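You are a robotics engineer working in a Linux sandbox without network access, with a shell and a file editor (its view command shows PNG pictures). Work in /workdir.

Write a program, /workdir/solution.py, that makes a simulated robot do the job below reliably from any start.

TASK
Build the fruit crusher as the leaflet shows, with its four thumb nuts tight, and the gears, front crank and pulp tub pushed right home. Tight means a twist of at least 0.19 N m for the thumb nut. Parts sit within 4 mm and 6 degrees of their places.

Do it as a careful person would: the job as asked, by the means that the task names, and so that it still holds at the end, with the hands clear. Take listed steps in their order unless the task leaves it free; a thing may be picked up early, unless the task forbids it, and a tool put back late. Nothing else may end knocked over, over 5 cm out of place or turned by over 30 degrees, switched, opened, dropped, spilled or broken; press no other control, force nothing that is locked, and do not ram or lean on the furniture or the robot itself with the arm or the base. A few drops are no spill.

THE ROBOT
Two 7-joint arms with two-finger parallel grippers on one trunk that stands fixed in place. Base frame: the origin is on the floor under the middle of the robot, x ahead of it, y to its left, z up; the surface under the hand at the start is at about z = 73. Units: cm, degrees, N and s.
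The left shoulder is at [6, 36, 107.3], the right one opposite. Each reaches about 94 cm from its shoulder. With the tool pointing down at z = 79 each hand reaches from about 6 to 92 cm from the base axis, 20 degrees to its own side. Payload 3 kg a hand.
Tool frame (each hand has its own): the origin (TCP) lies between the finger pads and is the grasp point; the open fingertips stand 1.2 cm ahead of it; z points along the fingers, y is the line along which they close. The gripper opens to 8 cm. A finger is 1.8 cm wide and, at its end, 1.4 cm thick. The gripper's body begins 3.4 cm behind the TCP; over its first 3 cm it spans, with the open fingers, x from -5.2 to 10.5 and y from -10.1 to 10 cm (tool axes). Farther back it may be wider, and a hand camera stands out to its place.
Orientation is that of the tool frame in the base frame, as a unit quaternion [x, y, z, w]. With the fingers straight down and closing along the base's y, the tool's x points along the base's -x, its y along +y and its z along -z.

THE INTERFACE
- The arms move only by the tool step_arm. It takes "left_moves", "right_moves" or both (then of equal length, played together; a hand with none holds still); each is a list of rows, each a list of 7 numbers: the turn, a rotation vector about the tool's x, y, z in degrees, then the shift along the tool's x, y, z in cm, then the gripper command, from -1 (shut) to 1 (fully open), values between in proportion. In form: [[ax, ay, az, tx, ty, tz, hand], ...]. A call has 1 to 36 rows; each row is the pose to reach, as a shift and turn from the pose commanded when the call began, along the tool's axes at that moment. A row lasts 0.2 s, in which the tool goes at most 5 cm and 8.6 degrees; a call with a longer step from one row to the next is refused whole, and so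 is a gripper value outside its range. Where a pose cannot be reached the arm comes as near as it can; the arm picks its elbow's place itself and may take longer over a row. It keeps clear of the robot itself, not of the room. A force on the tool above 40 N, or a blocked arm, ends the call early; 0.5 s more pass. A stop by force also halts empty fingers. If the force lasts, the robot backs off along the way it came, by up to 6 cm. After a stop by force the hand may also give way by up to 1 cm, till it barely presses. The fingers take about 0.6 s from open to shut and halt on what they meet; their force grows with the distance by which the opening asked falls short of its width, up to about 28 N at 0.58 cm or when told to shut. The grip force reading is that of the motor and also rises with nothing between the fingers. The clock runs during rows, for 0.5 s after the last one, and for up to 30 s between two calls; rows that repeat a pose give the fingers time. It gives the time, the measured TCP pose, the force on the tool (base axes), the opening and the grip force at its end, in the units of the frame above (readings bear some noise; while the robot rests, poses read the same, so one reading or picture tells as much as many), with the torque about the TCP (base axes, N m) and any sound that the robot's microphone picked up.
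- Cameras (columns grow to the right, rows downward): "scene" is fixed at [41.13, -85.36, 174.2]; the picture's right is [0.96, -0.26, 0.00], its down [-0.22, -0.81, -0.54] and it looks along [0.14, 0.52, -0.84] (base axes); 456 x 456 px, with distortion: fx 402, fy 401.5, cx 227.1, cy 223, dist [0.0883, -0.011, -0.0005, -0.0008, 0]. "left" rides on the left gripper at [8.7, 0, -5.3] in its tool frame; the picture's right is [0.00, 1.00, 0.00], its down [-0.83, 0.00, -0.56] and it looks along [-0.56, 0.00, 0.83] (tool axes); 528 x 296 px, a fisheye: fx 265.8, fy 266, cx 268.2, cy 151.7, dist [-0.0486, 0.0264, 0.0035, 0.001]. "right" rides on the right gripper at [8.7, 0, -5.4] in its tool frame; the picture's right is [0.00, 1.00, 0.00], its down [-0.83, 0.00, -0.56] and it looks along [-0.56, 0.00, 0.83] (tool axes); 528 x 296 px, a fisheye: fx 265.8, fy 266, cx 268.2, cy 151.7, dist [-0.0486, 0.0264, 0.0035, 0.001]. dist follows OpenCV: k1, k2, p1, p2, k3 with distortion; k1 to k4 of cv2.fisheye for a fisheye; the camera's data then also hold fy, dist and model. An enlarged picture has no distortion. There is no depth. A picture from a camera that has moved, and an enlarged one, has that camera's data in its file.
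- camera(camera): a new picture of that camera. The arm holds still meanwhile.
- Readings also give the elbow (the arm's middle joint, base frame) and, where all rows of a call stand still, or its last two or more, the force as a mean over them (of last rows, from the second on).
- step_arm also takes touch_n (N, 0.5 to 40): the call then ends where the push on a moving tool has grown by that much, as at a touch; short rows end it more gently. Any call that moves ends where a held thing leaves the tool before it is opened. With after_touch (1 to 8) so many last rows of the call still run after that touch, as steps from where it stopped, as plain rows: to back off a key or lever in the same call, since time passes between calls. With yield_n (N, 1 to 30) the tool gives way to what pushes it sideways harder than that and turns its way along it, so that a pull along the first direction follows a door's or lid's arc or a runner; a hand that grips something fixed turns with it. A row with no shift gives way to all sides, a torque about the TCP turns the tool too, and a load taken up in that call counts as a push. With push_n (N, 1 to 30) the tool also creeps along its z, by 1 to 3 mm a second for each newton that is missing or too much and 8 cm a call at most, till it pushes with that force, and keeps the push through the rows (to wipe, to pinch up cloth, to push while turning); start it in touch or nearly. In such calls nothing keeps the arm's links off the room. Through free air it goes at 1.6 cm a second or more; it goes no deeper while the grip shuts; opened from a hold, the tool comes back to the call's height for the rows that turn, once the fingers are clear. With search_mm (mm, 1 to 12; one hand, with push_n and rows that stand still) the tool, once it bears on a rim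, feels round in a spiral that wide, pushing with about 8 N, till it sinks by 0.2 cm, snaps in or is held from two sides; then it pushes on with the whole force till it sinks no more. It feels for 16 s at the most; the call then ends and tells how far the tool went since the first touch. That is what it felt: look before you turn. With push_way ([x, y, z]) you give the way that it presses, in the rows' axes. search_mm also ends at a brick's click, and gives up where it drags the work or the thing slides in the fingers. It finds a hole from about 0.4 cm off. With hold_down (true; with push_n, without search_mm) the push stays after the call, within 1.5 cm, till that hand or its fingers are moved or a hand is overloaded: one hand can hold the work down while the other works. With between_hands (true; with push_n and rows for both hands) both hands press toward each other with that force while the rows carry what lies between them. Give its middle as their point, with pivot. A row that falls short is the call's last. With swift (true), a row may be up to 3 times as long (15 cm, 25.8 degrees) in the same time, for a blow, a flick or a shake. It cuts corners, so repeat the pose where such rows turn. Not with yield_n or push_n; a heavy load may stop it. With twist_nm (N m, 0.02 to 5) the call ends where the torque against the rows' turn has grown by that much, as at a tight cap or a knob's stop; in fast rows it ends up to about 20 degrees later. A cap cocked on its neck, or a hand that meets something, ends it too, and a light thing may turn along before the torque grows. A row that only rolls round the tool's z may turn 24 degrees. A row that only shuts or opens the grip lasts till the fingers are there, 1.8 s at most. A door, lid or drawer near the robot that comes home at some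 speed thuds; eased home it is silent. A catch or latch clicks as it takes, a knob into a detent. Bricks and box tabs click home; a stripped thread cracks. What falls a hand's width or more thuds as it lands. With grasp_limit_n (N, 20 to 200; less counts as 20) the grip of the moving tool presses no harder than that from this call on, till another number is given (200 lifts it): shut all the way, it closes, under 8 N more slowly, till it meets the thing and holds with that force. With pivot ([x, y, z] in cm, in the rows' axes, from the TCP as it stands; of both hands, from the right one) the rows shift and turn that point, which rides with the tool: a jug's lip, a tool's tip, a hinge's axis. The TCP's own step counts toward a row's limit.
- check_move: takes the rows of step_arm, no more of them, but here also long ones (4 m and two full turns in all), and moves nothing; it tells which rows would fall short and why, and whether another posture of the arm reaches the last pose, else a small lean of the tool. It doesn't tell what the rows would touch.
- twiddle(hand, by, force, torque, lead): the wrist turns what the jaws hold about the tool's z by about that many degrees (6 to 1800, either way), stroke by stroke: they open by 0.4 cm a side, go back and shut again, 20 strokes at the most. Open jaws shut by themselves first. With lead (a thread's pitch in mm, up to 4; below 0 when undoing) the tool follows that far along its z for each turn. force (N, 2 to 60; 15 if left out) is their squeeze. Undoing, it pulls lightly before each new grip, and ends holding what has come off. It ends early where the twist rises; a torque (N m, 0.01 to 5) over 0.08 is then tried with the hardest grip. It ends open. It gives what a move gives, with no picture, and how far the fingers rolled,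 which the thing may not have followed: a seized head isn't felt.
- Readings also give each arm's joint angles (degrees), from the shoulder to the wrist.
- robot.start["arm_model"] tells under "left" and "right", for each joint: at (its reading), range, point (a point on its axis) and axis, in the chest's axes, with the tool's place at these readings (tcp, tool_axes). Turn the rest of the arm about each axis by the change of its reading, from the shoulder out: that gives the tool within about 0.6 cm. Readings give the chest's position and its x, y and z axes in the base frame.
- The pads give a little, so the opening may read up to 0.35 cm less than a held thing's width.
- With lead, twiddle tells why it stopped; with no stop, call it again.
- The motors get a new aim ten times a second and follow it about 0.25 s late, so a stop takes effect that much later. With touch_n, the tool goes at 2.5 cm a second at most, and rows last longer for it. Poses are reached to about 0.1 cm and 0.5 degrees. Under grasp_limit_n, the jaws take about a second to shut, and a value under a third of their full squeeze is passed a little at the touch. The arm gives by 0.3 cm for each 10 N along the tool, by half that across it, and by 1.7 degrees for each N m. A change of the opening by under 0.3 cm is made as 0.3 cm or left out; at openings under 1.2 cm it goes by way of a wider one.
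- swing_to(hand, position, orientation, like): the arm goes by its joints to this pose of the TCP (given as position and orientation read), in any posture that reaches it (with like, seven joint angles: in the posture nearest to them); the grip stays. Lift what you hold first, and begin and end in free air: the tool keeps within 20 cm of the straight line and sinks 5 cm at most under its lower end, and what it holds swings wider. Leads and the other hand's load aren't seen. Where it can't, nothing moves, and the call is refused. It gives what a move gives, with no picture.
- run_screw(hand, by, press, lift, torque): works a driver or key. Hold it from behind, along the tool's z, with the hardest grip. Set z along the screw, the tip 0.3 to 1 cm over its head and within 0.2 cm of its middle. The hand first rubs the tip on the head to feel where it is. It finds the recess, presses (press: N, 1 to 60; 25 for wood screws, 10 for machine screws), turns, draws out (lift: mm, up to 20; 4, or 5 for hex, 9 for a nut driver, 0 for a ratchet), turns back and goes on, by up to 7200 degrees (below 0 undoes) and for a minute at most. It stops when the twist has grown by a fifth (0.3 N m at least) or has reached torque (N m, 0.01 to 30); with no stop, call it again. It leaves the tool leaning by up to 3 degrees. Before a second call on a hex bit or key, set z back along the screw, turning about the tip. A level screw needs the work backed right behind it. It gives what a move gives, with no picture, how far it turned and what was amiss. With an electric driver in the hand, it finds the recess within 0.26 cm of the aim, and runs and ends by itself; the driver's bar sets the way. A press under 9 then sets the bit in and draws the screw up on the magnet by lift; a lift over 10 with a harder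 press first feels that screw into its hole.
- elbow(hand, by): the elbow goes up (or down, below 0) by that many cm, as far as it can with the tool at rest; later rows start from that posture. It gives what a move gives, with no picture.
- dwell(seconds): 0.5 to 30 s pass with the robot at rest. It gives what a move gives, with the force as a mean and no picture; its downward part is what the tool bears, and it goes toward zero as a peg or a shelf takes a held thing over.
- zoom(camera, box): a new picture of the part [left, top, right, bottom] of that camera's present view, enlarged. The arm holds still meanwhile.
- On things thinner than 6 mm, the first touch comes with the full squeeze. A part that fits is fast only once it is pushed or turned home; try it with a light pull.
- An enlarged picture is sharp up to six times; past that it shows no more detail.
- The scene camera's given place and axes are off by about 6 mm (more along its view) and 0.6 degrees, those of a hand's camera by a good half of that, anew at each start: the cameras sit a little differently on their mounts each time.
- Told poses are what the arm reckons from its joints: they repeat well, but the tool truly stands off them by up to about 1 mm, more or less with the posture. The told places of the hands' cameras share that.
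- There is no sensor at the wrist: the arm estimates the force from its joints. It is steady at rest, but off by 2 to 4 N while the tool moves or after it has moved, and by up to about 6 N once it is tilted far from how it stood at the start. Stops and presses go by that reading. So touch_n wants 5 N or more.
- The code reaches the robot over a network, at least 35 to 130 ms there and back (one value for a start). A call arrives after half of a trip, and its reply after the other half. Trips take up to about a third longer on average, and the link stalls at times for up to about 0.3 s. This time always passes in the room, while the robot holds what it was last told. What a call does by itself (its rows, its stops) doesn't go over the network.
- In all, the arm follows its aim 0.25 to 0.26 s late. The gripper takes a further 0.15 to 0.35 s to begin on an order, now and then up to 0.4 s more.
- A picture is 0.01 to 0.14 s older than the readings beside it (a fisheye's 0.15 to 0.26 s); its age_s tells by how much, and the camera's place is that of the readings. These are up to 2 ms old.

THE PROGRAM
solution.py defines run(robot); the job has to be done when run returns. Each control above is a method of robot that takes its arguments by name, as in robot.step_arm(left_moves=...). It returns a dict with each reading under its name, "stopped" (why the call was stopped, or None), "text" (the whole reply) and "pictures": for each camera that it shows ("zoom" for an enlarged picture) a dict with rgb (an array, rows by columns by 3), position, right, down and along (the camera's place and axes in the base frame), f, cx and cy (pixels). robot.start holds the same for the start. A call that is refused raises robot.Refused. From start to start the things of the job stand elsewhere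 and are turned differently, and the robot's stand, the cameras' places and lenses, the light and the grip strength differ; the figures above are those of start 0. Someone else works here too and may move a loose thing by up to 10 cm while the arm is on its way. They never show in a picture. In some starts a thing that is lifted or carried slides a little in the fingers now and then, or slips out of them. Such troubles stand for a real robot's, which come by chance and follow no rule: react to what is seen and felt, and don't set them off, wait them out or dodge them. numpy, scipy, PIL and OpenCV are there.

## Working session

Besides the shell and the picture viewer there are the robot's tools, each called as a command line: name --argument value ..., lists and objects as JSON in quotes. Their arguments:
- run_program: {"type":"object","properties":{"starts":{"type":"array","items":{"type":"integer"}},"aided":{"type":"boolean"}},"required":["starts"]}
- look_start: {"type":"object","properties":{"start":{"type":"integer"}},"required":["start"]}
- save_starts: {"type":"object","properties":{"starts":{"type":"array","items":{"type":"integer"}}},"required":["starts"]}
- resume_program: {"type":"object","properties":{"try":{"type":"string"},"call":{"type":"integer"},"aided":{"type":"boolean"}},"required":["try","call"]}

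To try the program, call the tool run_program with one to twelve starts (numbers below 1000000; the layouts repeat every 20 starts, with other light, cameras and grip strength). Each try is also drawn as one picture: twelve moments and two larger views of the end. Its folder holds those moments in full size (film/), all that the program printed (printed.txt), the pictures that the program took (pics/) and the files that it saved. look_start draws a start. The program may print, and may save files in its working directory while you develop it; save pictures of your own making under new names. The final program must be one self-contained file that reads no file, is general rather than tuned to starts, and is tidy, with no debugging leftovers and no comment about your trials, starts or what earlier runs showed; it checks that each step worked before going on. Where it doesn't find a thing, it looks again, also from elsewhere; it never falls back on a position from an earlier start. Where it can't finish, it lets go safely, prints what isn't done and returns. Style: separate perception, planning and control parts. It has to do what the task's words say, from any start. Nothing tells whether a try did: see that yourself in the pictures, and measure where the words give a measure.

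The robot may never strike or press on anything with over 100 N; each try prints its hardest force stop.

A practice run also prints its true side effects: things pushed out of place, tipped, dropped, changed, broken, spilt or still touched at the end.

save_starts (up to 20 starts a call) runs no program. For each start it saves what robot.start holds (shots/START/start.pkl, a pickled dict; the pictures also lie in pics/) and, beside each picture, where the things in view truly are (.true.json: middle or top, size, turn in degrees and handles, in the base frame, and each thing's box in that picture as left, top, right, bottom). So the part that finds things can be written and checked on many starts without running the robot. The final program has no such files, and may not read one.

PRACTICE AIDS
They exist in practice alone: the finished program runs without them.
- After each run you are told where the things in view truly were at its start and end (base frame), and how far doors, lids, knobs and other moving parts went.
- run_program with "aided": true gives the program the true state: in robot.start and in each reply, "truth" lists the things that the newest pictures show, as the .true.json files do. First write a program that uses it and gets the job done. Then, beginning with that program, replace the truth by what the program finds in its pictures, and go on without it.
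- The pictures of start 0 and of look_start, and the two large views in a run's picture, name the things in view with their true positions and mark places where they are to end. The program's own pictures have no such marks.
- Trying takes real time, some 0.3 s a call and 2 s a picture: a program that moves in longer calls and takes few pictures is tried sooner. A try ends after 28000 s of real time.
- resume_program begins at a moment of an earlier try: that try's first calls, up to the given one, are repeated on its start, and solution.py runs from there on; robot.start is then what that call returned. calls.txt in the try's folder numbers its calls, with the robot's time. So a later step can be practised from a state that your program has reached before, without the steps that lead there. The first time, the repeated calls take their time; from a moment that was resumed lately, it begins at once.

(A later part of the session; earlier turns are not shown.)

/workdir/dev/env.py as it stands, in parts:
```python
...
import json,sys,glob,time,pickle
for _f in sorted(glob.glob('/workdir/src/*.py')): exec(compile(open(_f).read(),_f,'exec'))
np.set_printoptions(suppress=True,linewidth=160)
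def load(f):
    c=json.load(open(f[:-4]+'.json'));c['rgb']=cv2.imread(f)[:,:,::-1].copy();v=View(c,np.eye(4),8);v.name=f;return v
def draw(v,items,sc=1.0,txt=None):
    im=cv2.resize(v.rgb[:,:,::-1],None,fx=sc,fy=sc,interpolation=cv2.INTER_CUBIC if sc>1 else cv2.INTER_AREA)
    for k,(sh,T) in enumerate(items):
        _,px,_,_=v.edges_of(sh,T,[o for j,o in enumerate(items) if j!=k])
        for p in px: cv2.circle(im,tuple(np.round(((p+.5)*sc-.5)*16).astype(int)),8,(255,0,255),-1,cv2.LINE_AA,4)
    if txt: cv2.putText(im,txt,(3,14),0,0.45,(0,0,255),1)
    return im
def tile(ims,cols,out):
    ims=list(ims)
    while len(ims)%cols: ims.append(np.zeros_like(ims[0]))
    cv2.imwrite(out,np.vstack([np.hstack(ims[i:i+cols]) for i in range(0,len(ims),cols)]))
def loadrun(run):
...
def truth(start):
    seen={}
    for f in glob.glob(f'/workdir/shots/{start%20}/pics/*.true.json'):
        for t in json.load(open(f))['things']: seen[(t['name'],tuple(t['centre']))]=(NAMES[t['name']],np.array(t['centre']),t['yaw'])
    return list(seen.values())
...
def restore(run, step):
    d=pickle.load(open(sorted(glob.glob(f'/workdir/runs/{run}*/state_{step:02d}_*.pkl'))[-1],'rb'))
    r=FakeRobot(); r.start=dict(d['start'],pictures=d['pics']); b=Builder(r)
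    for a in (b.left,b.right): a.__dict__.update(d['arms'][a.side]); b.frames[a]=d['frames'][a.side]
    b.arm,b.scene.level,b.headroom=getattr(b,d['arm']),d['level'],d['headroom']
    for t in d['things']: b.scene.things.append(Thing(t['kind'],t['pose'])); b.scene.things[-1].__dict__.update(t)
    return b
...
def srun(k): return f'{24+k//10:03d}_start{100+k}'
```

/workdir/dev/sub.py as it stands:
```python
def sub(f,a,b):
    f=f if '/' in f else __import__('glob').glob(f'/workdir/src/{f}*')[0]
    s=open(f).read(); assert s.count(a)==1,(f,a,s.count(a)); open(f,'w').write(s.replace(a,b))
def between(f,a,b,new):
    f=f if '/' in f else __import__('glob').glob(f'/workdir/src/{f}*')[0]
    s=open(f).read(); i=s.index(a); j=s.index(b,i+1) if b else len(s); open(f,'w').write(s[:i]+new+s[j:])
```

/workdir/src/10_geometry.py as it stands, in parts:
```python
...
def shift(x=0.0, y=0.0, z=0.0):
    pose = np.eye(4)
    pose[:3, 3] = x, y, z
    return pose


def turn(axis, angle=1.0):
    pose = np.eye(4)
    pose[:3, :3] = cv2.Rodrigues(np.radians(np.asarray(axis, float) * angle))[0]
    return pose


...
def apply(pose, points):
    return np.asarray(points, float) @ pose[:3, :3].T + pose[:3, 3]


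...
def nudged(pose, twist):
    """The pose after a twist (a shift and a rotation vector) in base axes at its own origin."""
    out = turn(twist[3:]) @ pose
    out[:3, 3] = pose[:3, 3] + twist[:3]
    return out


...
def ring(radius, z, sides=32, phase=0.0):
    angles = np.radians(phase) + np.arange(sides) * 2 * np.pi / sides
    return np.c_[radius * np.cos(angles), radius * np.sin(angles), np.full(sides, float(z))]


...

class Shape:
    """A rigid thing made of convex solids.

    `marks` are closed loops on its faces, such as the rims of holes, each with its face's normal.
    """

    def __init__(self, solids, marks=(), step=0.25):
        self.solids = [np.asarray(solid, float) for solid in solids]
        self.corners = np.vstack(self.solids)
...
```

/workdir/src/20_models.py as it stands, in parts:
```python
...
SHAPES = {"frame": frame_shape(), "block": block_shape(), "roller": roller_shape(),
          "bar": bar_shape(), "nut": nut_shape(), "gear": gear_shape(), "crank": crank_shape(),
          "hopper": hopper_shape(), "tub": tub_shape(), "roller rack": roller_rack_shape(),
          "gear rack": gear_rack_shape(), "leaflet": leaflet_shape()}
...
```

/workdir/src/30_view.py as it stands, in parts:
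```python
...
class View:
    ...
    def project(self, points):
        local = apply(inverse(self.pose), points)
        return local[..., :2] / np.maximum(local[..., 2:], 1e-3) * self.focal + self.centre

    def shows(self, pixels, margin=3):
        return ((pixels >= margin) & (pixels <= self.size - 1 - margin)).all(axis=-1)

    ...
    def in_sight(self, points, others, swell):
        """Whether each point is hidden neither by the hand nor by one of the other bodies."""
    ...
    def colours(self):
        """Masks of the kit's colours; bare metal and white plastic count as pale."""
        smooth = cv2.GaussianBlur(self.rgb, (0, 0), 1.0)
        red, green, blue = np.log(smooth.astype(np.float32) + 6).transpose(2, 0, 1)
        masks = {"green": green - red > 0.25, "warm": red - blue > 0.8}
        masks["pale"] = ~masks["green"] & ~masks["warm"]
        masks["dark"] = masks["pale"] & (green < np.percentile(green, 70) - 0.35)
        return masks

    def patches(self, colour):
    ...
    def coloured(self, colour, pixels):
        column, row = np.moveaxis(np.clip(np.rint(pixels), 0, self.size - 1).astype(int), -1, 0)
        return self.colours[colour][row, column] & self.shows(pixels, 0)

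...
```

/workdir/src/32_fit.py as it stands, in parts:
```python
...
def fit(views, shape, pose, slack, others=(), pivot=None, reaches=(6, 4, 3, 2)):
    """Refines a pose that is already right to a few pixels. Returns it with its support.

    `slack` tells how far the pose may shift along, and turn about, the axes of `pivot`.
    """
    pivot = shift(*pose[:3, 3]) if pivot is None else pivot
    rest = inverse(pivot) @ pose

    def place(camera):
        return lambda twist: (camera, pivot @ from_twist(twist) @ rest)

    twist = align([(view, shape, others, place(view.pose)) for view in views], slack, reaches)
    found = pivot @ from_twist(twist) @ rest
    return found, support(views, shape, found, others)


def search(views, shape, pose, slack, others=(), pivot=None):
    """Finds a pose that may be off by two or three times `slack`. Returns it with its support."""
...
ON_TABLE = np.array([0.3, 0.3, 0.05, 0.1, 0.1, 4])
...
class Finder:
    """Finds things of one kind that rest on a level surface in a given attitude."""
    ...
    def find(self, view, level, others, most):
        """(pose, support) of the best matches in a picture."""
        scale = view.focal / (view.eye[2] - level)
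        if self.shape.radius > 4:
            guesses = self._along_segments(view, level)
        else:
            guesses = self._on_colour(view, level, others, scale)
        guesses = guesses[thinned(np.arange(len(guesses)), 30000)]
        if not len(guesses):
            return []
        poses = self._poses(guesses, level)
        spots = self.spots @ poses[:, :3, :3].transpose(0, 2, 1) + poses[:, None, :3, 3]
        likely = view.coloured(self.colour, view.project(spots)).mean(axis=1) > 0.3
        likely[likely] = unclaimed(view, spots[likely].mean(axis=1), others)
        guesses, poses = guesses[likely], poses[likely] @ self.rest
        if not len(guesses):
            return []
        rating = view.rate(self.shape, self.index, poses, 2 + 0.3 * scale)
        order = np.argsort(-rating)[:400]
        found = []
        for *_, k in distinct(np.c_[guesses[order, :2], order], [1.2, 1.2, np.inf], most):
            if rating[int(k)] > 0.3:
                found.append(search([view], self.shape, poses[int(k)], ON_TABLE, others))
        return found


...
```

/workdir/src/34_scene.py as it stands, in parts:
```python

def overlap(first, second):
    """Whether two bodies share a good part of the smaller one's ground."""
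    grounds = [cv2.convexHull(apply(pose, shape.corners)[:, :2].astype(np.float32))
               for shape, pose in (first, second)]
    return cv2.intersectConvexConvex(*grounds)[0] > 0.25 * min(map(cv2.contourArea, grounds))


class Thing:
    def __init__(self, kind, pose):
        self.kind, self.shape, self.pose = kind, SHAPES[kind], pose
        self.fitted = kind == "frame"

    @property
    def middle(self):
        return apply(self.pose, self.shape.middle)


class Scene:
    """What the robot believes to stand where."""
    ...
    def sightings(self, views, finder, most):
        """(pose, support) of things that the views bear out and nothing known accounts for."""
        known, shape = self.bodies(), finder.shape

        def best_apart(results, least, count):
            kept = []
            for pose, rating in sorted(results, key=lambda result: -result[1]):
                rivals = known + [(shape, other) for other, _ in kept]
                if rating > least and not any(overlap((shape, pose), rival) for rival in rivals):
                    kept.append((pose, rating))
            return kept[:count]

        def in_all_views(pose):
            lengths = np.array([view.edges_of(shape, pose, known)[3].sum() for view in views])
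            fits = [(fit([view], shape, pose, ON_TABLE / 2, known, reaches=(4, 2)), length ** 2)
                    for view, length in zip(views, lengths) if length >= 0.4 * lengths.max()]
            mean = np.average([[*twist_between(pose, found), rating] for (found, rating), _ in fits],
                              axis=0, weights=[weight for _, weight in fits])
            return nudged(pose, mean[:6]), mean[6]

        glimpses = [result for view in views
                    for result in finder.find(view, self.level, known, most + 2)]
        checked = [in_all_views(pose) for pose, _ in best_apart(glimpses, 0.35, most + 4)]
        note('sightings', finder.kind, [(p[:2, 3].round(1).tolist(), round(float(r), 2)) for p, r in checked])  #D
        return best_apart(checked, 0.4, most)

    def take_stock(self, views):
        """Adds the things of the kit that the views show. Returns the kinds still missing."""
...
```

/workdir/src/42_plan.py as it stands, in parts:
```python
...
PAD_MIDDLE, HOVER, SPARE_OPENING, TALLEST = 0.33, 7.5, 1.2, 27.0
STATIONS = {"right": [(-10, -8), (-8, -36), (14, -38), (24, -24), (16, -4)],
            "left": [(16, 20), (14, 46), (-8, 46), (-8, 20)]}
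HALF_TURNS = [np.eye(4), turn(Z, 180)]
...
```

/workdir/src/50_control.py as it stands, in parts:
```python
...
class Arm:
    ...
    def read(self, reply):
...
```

View /workdir/view/a.png

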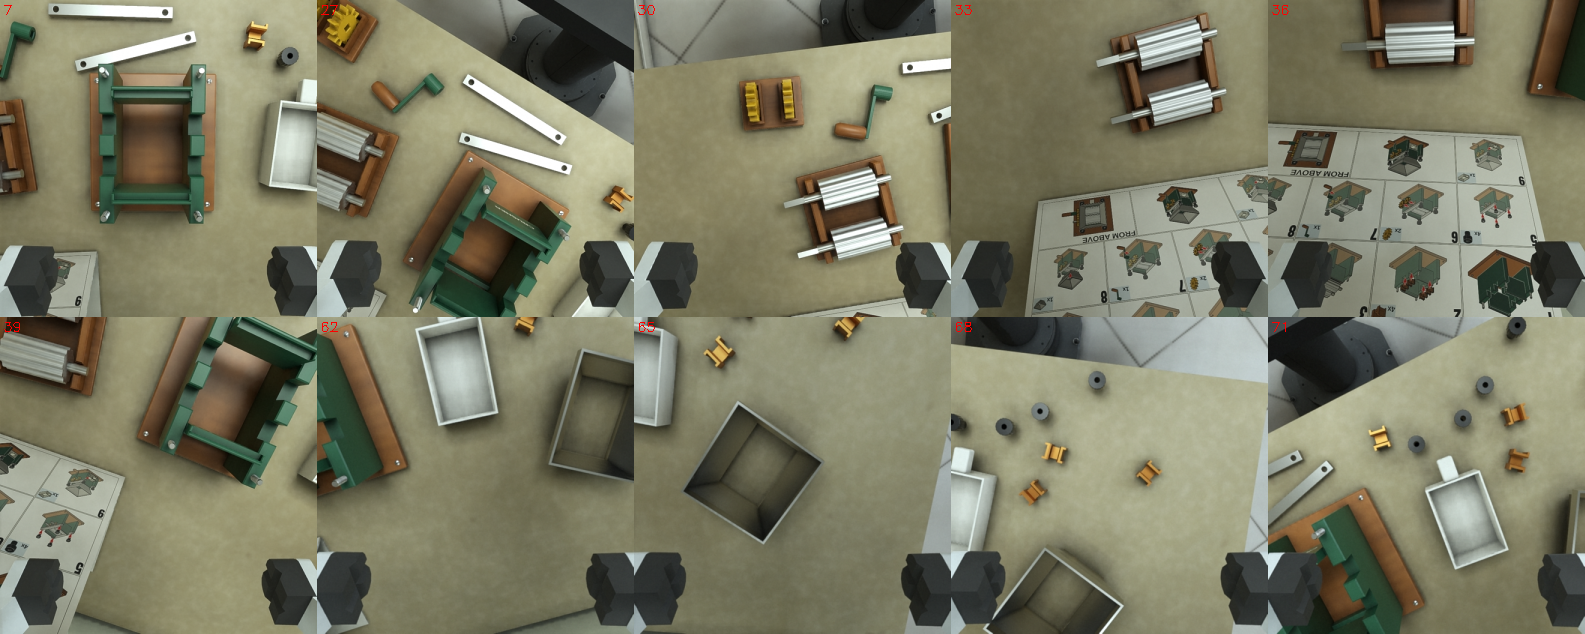

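```bash
cd /workdir && cat > /tmp/e.py <<'E'
exec(open('/workdir/dev/sub.py').read())
sub('30','''        masks = {"green": green - red > 0.25, "warm": red - blue > 0.8}
        masks["pale"] = ~masks["green"] & ~masks["warm"]
        masks["dark"] = masks["pale"] & (green < np.percentile(green, 70) - 0.35)
        return masks
''','''        warmth = red - blue
        ground = min(0.6, np.percentile(warmth, 70))
        masks = {"green": green - red > 0.25}
        masks["pale"] = ~masks["green"] & (warmth < 0.8)
        masks["warm"] = (warmth > ground + 0.2) | ((smooth[..., 0] > 235) & (warmth > 0.1))
        masks["dark"] = masks["pale"] & (green < np.percentile(green, 70) - 0.35)
        return masks
''')
sub('32','''                found.append(search([view], self.shape, poses[int(k)], ON_TABLE, others))
''','''                pose, share = search([view], self.shape, poses[int(k)], ON_TABLE, others)
                reverse = fit([view], self.shape, nudged(pose, [0, 0, 0, 0, 0, 180]), ON_TABLE, others)
                found.append(max((pose, share), reverse, key=lambda result: result[1]))
''')
sub('34','''            return nudged(pose, mean[:6]), mean[6]
''','''            whole = max(view.shows(view.project(apply(pose, shape.corners))).mean() for view in views)
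            return nudged(pose, mean[:6]), mean[6] * (whole if shape.radius < 20 else 1)
''')
E
python3 /tmp/e.py; cat > dev/t_stock.py <<'E'
exec(open('/workdir/dev/env.py').read())
for a in sys.argv[1:]:
    run=srun(int(a)) if a.isdigit() else a; k=int(run.split('start')[1])%20
    log=[]
    def note(*a): log.append(a[1][:3]+':'+','.join(f'{r:.2f}'[1:] for p,r in a[2] if r>.3))
    b=restore(run,1); V=[v for v in loadrun(run) if 460<v.focal<485 and v.opening>7 and v.call<90]
    sc=Scene(); sc.level=b.scene.level; sc.things.append(Thing('frame',b.scene.frame)); t0=time.time(); m=sc.take_stock(V)
    miss=[(kind,c.tolist()) for kind,c,yaw in truth(k) if min([np.linalg.norm((t.middle-c)[:2]) for t in sc.things if t.kind==kind]+[99])>1]
    print(k,len(V),round(time.time()-t0),m,miss,' '.join(log),flush=True)
    if not miss and not m and a.isdigit():
        f=glob.glob(f'/workdir/runs/{run}/state_01_*')[0]; d=pickle.load(open(f,'rb'))
        d['things']=[{x:v for x,v in t.__dict__.items() if x!='shape'} for t in sc.things]; pickle.dump(d,open(f,'wb'))
E
python3 dev/t_stock.py $(seq 0 9) > /tmp/a.txt & python3 dev/t_stock.py $(seq 10 19) > /tmp/b.txt; wait; cat /tmp/a.txt /tmp/b.txt
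```

```text
0 9 26 [] [] lea:.92 rol:.67 gea:.64 hop:.80 tub:.77 bar:.91,.43,.32 cra:.73 blo:.59,.60,.59,.60 nut:.89,.77,.80,.88,.79,.61
1 9 23 [] [('tub', [72.2, 4.6, 75.5])] lea:.89 rol:.61 gea:.56 hop:.75 tub:.76 bar:.78,.59 cra:.67 blo:.65,.59,.66,.64 nut:.91,.95,.86,.83,.86
2 9 28 [] [] lea:.86 rol:.65 gea:.58 hop:.85 tub:.73 bar:.75,.69,.42,.37 cra:.70 blo:.56,.64,.61,.61 nut:.88,.85,.84,.85
3 9 24 [] [] lea:.87 rol:.65 gea:.69 hop:.77 tub:.76 bar:.84,.61,.43,.34 cra:.72 blo:.61,.59,.48,.60,.60 nut:.91,.58,.87,.83,.88,.36
4 9 22 [] [('nut', [44.7, 18.2, 74.6]), ('nut', [39.9, 12.7, 74.6])] lea:.87 rol:.57 gea:.61 hop:.69 tub:.83 bar:.60,.68 cra:.69 blo:.57,.66,.67,.61 nut:.93,.91,.91,.91,.92,.91
5 9 28 [] [] lea:.94 rol:.67 gea:.67 hop:.68 tub:.77 bar:.89,.62 cra:.71 blo:.54,.53,.53,.52 nut:.81,.75,.71,.66,.45
6 9 23 [] [] lea:.90 rol:.61 gea:.61 hop:.87 tub:.82 bar:.94,.41,.60,.37 cra:.71 blo:.71,.64,.65,.62 nut:.92,.85,.85,.86
7 9 27 [] [] lea:.89 rol:.68 gea:.63 hop:.84 tub:.85 bar:.80,.89,.31,.38 cra:.73 blo:.63,.62,.63,.59 nut:.91,.90,.91,.84,.82,.35
8 9 23 [] [] lea:.89 rol:.63 gea:.62 hop:.79 tub:.79 bar:.79,.73,.45 cra:.69 blo:.68,.63,.56,.56 nut:.91,.91,.89,.87
9 9 24 ['bar'] [('bar', [31.3, 1.7, 73.5])] lea:.93 rol:.64 gea:.67 hop:.69 tub:.83 bar:.91 cra:.75 blo:.59,.53,.59,.53 nut:.84,.87,.85,.73
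10 9 25 [] [] lea:.90 rol:.62 gea:.71 hop:.76 tub:.82 bar:.79,.41,.75,.41 cra:.78 blo:.64,.62,.58,.56 nut:.89,.85,.90,.82,.85,.33
11 9 26 [] [] lea:.86 rol:.54 gea:.56 hop:.86 tub:.82 bar:.72,.40,.59 cra:.70 blo:.69,.69,.63,.69 nut:.94,.91,.90,.83,.60
12 9 25 [] [] lea:.88 rol:.57 gea:.69 hop:.66 tub:.84,.84,.31 bar:.82,.79,.49,.32 cra:.75 blo:.59,.57,.49,.49 nut:.77,.82,.81,.81,.79
13 9 23 [] [] lea:.91 rol:.63,.62 gea:.66 hop:.78 tub:.72 bar:.73,.69 cra:.71 blo:.62,.61,.59,.56 nut:.85,.80,.77,.72
14 9 26 [] [] lea:.87 rol:.57 gea:.63 hop:.83 tub:.87 bar:.90,.84,.44,.31 cra:.73 blo:.65,.67,.68,.63 nut:.88,.92,.92,.88,.88
15 9 24 [] [] lea:.88 rol:.61 gea:.66 hop:.79 tub:.75 bar:.80,.87,.34,.36 cra:.71 blo:.62,.57,.58,.59 nut:.79,.86,.81,.78
16 9 25 [] [] lea:.83 rol:.58 gea:.63 hop:.85 tub:.82 bar:.83,.45,.40,.36 cra:.69 blo:.46,.56,.62,.58 nut:.92,.82,.81,.86
17 9 27 [] [] lea:.88 rol:.70 gea:.67 hop:.82,.33 tub:.85 bar:.77,.74,.87,.38,.32 cra:.80 blo:.62,.63,.55,.56 nut:.93,.92,.85,.79
18 9 27 [] [] lea:.93 rol:.62 gea:.66 hop:.74 tub:.79 bar:.85,.81 cra:.76 blo:.62,.62,.58,.51 nut:.87,.84,.86,.84
19 9 25 [] [] lea:.92 rol:.65 gea:.68 hop:.84 tub:.78 bar:.80,.65,.34 cra:.73 blo:.65,.64,.49,.55 nut:.83,.86,.79,.78
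```

```bash
cd /workdir && cat > /tmp/e.py <<'E'
exec(open('/workdir/dev/sub.py').read())
sub('30','''        masks = {"green": green - red > 0.25}
''','''        masks = {"green": green - red > 0.25, "table": np.abs(warmth - ground) < 0.13}
''')
sub('32','''                pose, share = search([view], self.shape, poses[int(k)], ON_TABLE, others)
                reverse = fit([view], self.shape, nudged(pose, [0, 0, 0, 0, 0, 180]), ON_TABLE, others)
                found.append(max((pose, share), reverse, key=lambda result: result[1]))
''','''                found.append(search([view], self.shape, poses[int(k)], ON_TABLE, others))
''')
sub('32','''def overlap(first, second):''','''def on_table(view, shape, pose, level, others):
    """Whether the table's colour shows round a body."""
    corners = apply(pose, shape.corners) * [1, 1, 0]
    outward = ring(0.8, level, 24)
    points = corners[np.argmax(outward @ corners.T, axis=1)] + outward
    points = points[view.shows(view.project(points)) & view.in_sight(points, [(shape, pose), *others], 0.1)]
    return view.coloured("table", view.project(points)).sum() > 0.3 * len(points)


def overlap(first, second):''')
sub('32','''        return found


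def unclaimed''','''        return [result for result in found if on_table(view, self.shape, result[0], level, others)]


def unclaimed''')
sub('34','''        checked = [in_all_views(pose) for pose, _ in best_apart(glimpses, 0.35, most + 4)]
''','''        checked = [in_all_views(nudged(pose, [0, 0, 0, 0, 0, yaw]))
                   for pose, _ in best_apart(glimpses, 0.35, most + 4) for yaw in (0, 180)]
''')
sub('42','''[(-10, -8), (-8, -36), (14, -38), (24, -24), (16, -4)]''','''[(-12, -4), (-14, -22), (-8, -38), (14, -38), (24, -24), (16, -4)]''')
sub('42','''(-8, 46), (-8, 20)]''','''(-8, 46), (-10, 26), (-14, 8)]''')
E
python3 /tmp/e.py; python3 dev/t_stock.py $(seq 0 9) > /tmp/a.txt & python3 dev/t_stock.py $(seq 10 19) > /tmp/b.txt; wait; cat /tmp/a.txt /tmp/b.txt | sed -E 's/ (lea|gea|hop|cra|blo):[^ ]*//g'
```

```text
0 9 22 [] [] rol:.67 tub:.77 bar:.91,.43,.32 nut:.89,.77,.80,.79,.61
1 9 23 [] [] rol:.61 tub:.82 bar:.78,.59 nut:.91,.95,.86,.83,.86
2 9 30 [] [] rol:.65 tub:.73 bar:.75,.69,.42,.36 nut:.88,.85,.85,.85
3 9 25 [] [] rol:.65 tub:.76 bar:.83,.61,.44,.34 nut:.91,.58,.88,.82
4 9 24 [] [('roller', [58.3, -49.8, 76.6]), ('roller', [66.6, -48.4, 76.6])] rol:.50 tub:.83 bar:.59,.68 nut:.94,.91,.91,.91,.92
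5 9 27 [] [] rol:.67 tub:.77 bar:.89,.62 nut:.81,.75,.71,.67,.44
6 9 26 [] [] rol:.61 tub:.82 bar:.94,.41,.60,.36 nut:.92,.86,.85,.84
7 9 29 [] [] rol:.68 tub:.84 bar:.80,.89,.31,.38 nut:.91,.90,.84,.81
8 9 25 [] [] rol:.63 tub:.79 bar:.79,.74,.45 nut:.91,.91,.89,.87
9 9 26 ['bar'] [('bar', [31.3, 1.7, 73.5])] rol:.64 tub:.83 bar:.91 nut:.85,.87,.85,.73
10 9 22 [] [] rol:.62 tub:.82 bar:.79,.41,.75,.41 nut:.89,.85,.89,.82,.33
11 9 24 [] [] rol:.54 tub:.82 bar:.72,.40,.59 nut:.94,.91,.90,.84
12 9 26 [] [] rol:.57 tub:.84,.84,.31 bar:.82,.79,.47,.32 nut:.77,.82,.81,.81
13 9 24 [] [] rol:.63,.62 tub:.72 bar:.73,.69 nut:.85,.80,.77,.72
14 9 27 [] [] rol:.57 tub:.87 bar:.90,.84,.44,.31 nut:.88,.92,.92,.88
15 9 27 [] [] rol:.61 tub:.75 bar:.80,.87,.34,.36 nut:.79,.86,.81,.78
16 9 27 [] [] rol:.58 tub:.82 bar:.83,.45,.40,.36 nut:.92,.84,.81,.86
17 9 30 [] [] rol:.70 tub:.85 bar:.77,.74,.86,.38,.32 nut:.93,.92,.85,.79
18 9 30 [] [] rol:.62 tub:.79 bar:.85,.81 nut:.87,.84,.86,.84
19 9 27 [] [] rol:.65 tub:.78 bar:.81,.65,.75,.34 nut:.83,.85,.79,.79Traceback (most recent call last):
  File "/tmp/e.py", line 10, in <module>
    sub('32','''def overlap(first, second):''','''def on_table(view, shape, pose, level, others):
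    ~~~^^^^^^^^^^^^^^^^^^^^^^^^^^^^^^^^^^^^^^^^^^^^^^^^^^^^^^^^^^^^^^^^^^^^^^^^^^^^^^^^^^^^^^^^^^
        """Whether the table's colour shows round a body."""
        ^^^^^^^^^^^^^^^^^^^^^^^^^^^^^^^^^^^^^^^^^^^^^^^^^^^^
    ...<6 lines>...
    
    
    def overlap(first, second):''')
    ^^^^^^^^^^^^^^^^^^^^^^^^^^^^^^^
  File "<string>", line 3, in sub
AssertionError: ('/workdir/src/32_fit.py', 'def overlap(first, second):', 0)
```

```bash
cd /workdir && cat > dev/sub.py <<'E'
import glob as _g
def _find(a):
    fs=[f for f in sorted(_g.glob('/workdir/src/*.py')) if a in open(f).read()]
    assert len(fs)==1 and open(fs[0]).read().count(a)==1,(fs,a); return fs[0]
def sub(a,b):
    f=_find(a); s=open(f).read(); open(f,'w').write(s.replace(a,b))
def between(a,b,new):
    f=_find(a); s=open(f).read(); i=s.index(a); j=s.index(b,i+1) if b else len(s); open(f,'w').write(s[:i]+new+s[j:])
E
cat > /tmp/e.py <<'E'
exec(open('/workdir/dev/sub.py').read())
sub('''def overlap(first, second):''','''def on_table(view, shape, pose, level, others):
    """Whether the table's colour shows round a body."""
    corners = apply(pose, shape.corners) * [1, 1, 0]
    outward = ring(0.8, level, 24)
    points = corners[np.argmax(outward @ corners.T, axis=1)] + outward
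    points = points[view.shows(view.project(points)) & view.in_sight(points, [(shape, pose), *others], 0.1)]
    return view.coloured("table", view.project(points)).sum() > 0.3 * len(points)


def overlap(first, second):''')
sub('''        return found


def unclaimed''','''        return [result for result in found if on_table(view, self.shape, result[0], level, others)]


def unclaimed''')
sub('''        checked = [in_all_views(pose) for pose, _ in best_apart(glimpses, 0.35, most + 4)]
''','''        checked = [in_all_views(nudged(pose, [0, 0, 0, 0, 0, yaw]))
                   for pose, _ in best_apart(glimpses, 0.35, most + 4) for yaw in (0, 180)]
''')
sub('''[(-10, -8), (-8, -36), (14, -38), (24, -24), (16, -4)]''','''[(-12, -4), (-14, -22), (-8, -38), (14, -38), (24, -24), (16, -4)]''')
sub('''(-8, 46), (-8, 20)]''','''(-8, 46), (-10, 26), (-14, 8)]''')
E
python3 /tmp/e.py && (python3 dev/t_stock.py $(seq 0 9) > /tmp/a.txt & python3 dev/t_stock.py $(seq 10 19) > /tmp/b.txt; wait; cat /tmp/a.txt /tmp/b.txt | sed -E 's/ (lea|gea|hop|cra|blo|bar|nut):[^ ]*//g')
```

```text
0 9 29 [] [] rol:.67,.60 tub:.77,.70
1 9 29 [] [('nut', [54.7, 26.6, 74.6])] rol:.61,.54 tub:.82,.78
2 9 32 [] [] rol:.65,.57 tub:.73,.68
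3 9 27 [] [] rol:.65,.59 tub:.76,.72
4 9 24 [] [] rol:.50,.57 tub:.83,.78
5 9 28 [] [] rol:.67,.61 tub:.77,.71
6 9 28 [] [] rol:.61,.54 tub:.82,.76
7 9 30 [] [] rol:.68,.60 tub:.84,.77
8 9 25 [] [] rol:.63,.56 tub:.79,.72
9 9 25 ['bar'] [('bar', [31.3, 1.7, 73.5])] rol:.64,.55 tub:.83,.78
10 9 29 [] [] rol:.62,.56 tub:.82,.76
11 9 29 [] [] rol:.54,.49 tub:.82,.73
12 9 30 [] [] rol:.57,.52 tub:.84,.75,.84,.72,.31,.31
13 9 27 [] [('nut', [42.5, 18.6, 74.6])] rol:.63,.54,.62,.54 tub:.72,.65
14 9 28 [] [] rol:.57,.49 tub:.87,.81
15 9 28 [] [] rol:.61,.53 tub:.75,.73
16 9 28 [] [] rol:.58,.53 tub:.82,.75
17 9 29 [] [] rol:.70,.61 tub:.85,.78
18 9 28 [] [] rol:.62,.57 tub:.79,.72
19 9 26 [] [] rol:.65,.56 tub:.78,.72
```

```bash
cd /workdir && cat > /tmp/t.py <<'E'
exec(open('/workdir/dev/env.py').read())
ims=[]
for k in (1,13,4,0):
    run=srun(k); b=restore(run,1); V=[v for v in loadrun(run) if 460<v.focal<485 and v.opening>7]
    sc=b.scene; sc.things=[t for t in sc.things if t.kind!='nut']
    def note(*a): print(k,*a)
    for pose,r in sc.sightings(V,Finder('nut'),5):
        c=pose[:3,3]
        if min(np.linalg.norm((t[1]-c)[:2]) for t in truth(k) if t[0]=='nut')>1:
          for v in V:
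            p=v.project(c)
            if v.shows(p,10):
                x,y=p.astype(int); im=cv2.copyMakeBorder(draw(v,[(SHAPES['nut'],pose)]),50,50,50,50,0)[y:y+100,x:x+100]
                im=cv2.resize(im,None,fx=2,fy=2); cv2.putText(im,f'{k} {c[:2].round()} {r:.2f}',(2,12),0,.45,(0,0,255),1); ims.append(im)
tile(ims,6,'/workdir/view/a.png')
E
python3 /tmp/t.py
```

```text
1 sightings nut [([48.6, 25.9], 0.91), ([48.6, 25.9], 0.9), ([42.5, 14.7], 0.95), ([42.5, 14.7], 0.96), ([42.5, -0.6], 0.86), ([42.5, -0.6], 0.86), ([54.7, 26.6], 0.83), ([54.7, 26.6], 0.83), ([42.5, -0.6], 0.86), ([42.5, -0.6], 0.86), ([56.2, 27.4], 0.16), ([56.2, 27.4], 0.16)]
13 sightings nut [([39.7, 7.5], 0.85), ([39.7, 7.5], 0.85), ([42.6, 2.3], 0.8), ([42.6, 2.3], 0.8), ([41.3, -2.0], 0.77), ([41.3, -2.0], 0.77), ([42.3, 18.5], 0.72), ([42.3, 18.5], 0.71), ([62.4, 5.0], 0.21), ([62.4, 5.0], 0.2)]
4 sightings nut [([46.9, 1.8], 0.94), ([46.9, 1.8], 0.93), ([44.8, 18.4], 0.91), ([44.8, 18.4], 0.9), ([40.0, 12.8], 0.91), ([40.0, 12.8], 0.91), ([41.6, 23.2], 0.91), ([41.6, 23.2], 0.91), ([41.6, 23.2], 0.92), ([41.6, 23.2], 0.92)]
0 sightings nut [([46.3, 17.8], 0.89), ([46.3, 17.8], 0.89), ([40.6, 19.8], 0.77), ([40.6, 19.8], 0.75), ([42.2, 7.3], 0.8), ([42.2, 7.3], 0.8), ([42.2, 7.3], 0.79), ([42.2, 7.3], 0.79), ([40.7, 0.2], 0.61), ([40.7, 0.2], 0.59)]
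```

View /workdir/view/a.png

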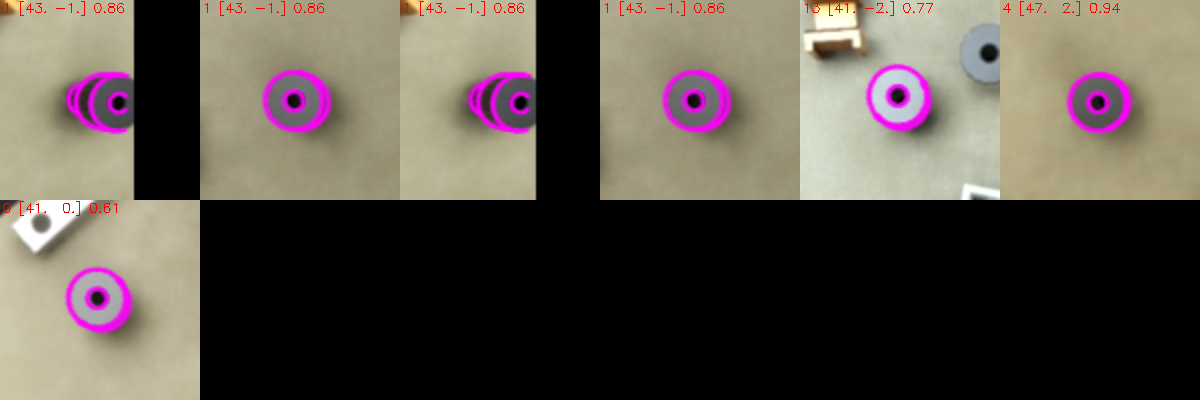

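```bash
cd /workdir && cat > /tmp/e.py <<'E'
exec(open('/workdir/dev/sub.py').read())
between('''def overlap(first, second):''','class Thing','''def overlap(first, second):
    """Whether two bodies share a good part of the smaller one's ground."""
    small, large = sorted((ConvexHull(apply(pose, shape.corners)[:, :2])
                           for shape, pose in (first, second)), key=lambda hull: hull.volume)
    rim = small.points[small.vertices]
    return (outside_by(large, (rim + rim.mean(axis=0)) / 2) < 0).mean() > 0.25


''')
sub('''class Shape:''','''def outside_by(hull, points):
    """How far each point lies outside a flat convex hull, negative inside."""
    return (points[..., :2] @ hull.equations[:, :2].T + hull.equations[:, 2]).max(axis=-1)


class Shape:''')
E
python3 /tmp/e.py && (python3 dev/t_stock.py 1 4 > /tmp/a.txt & python3 dev/t_stock.py 13 17 > /tmp/b.txt; wait; cat /tmp/a.txt /tmp/b.txt | sed -E 's/ (lea|gea|hop|cra|blo|bar|nut):[^ ]*//g')
cat > /tmp/t.py <<'E'
exec(open('/workdir/dev/env.py').read())
f=glob.glob(f'/workdir/runs/{srun(9)}/state_01_*')[0]; d=pickle.load(open(f,'rb'))
for t in d['things']:
    if t['kind']=='bar' and t['pose'][0,3]>100: t['pose']=shift(31.3,1.7,73.49)@turn(Z,84)
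pickle.dump(d,open(f,'wb'))
ims=[]
for k in range(20):
    b=restore(srun(k),1); im=np.full((330,400,3),255,np.uint8)
    P=lambda p:np.c_[200-(p[:,1]+12)*2.8,340-p[:,0]*2.8].astype(np.int32)
    for t in b.scene.things:
        h=cv2.convexHull(P(apply(t.pose,t.shape.corners))); cv2.polylines(im,[h],True,{'block':(0,120,255),'nut':(0,0,0),'bar':(255,0,0),'frame':(0,150,0)}.get(t.kind,(120,120,120)),1)
    for a in (b.left,b.right):
        for r in (2,80): cv2.circle(im,tuple(P(a.kinematics.shoulder[None])[0]),int(r*2.8),(0,0,255),1)
    cv2.putText(im,str(k),(5,20),0,.7,(0,0,255),2); ims.append(im)
tile(ims,4,'/workdir/view/a.png')
E
python3 /tmp/t.py
```

```text
1 9 25 [] [] rol:.61,.54 tub:.82,.78
4 9 25 [] [] rol:.50,.57 tub:.83,.78
13 9 25 [] [] rol:.63,.54 tub:.72,.65
17 9 30 [] [] rol:.70,.61,.32,.36 tub:.85,.78
```

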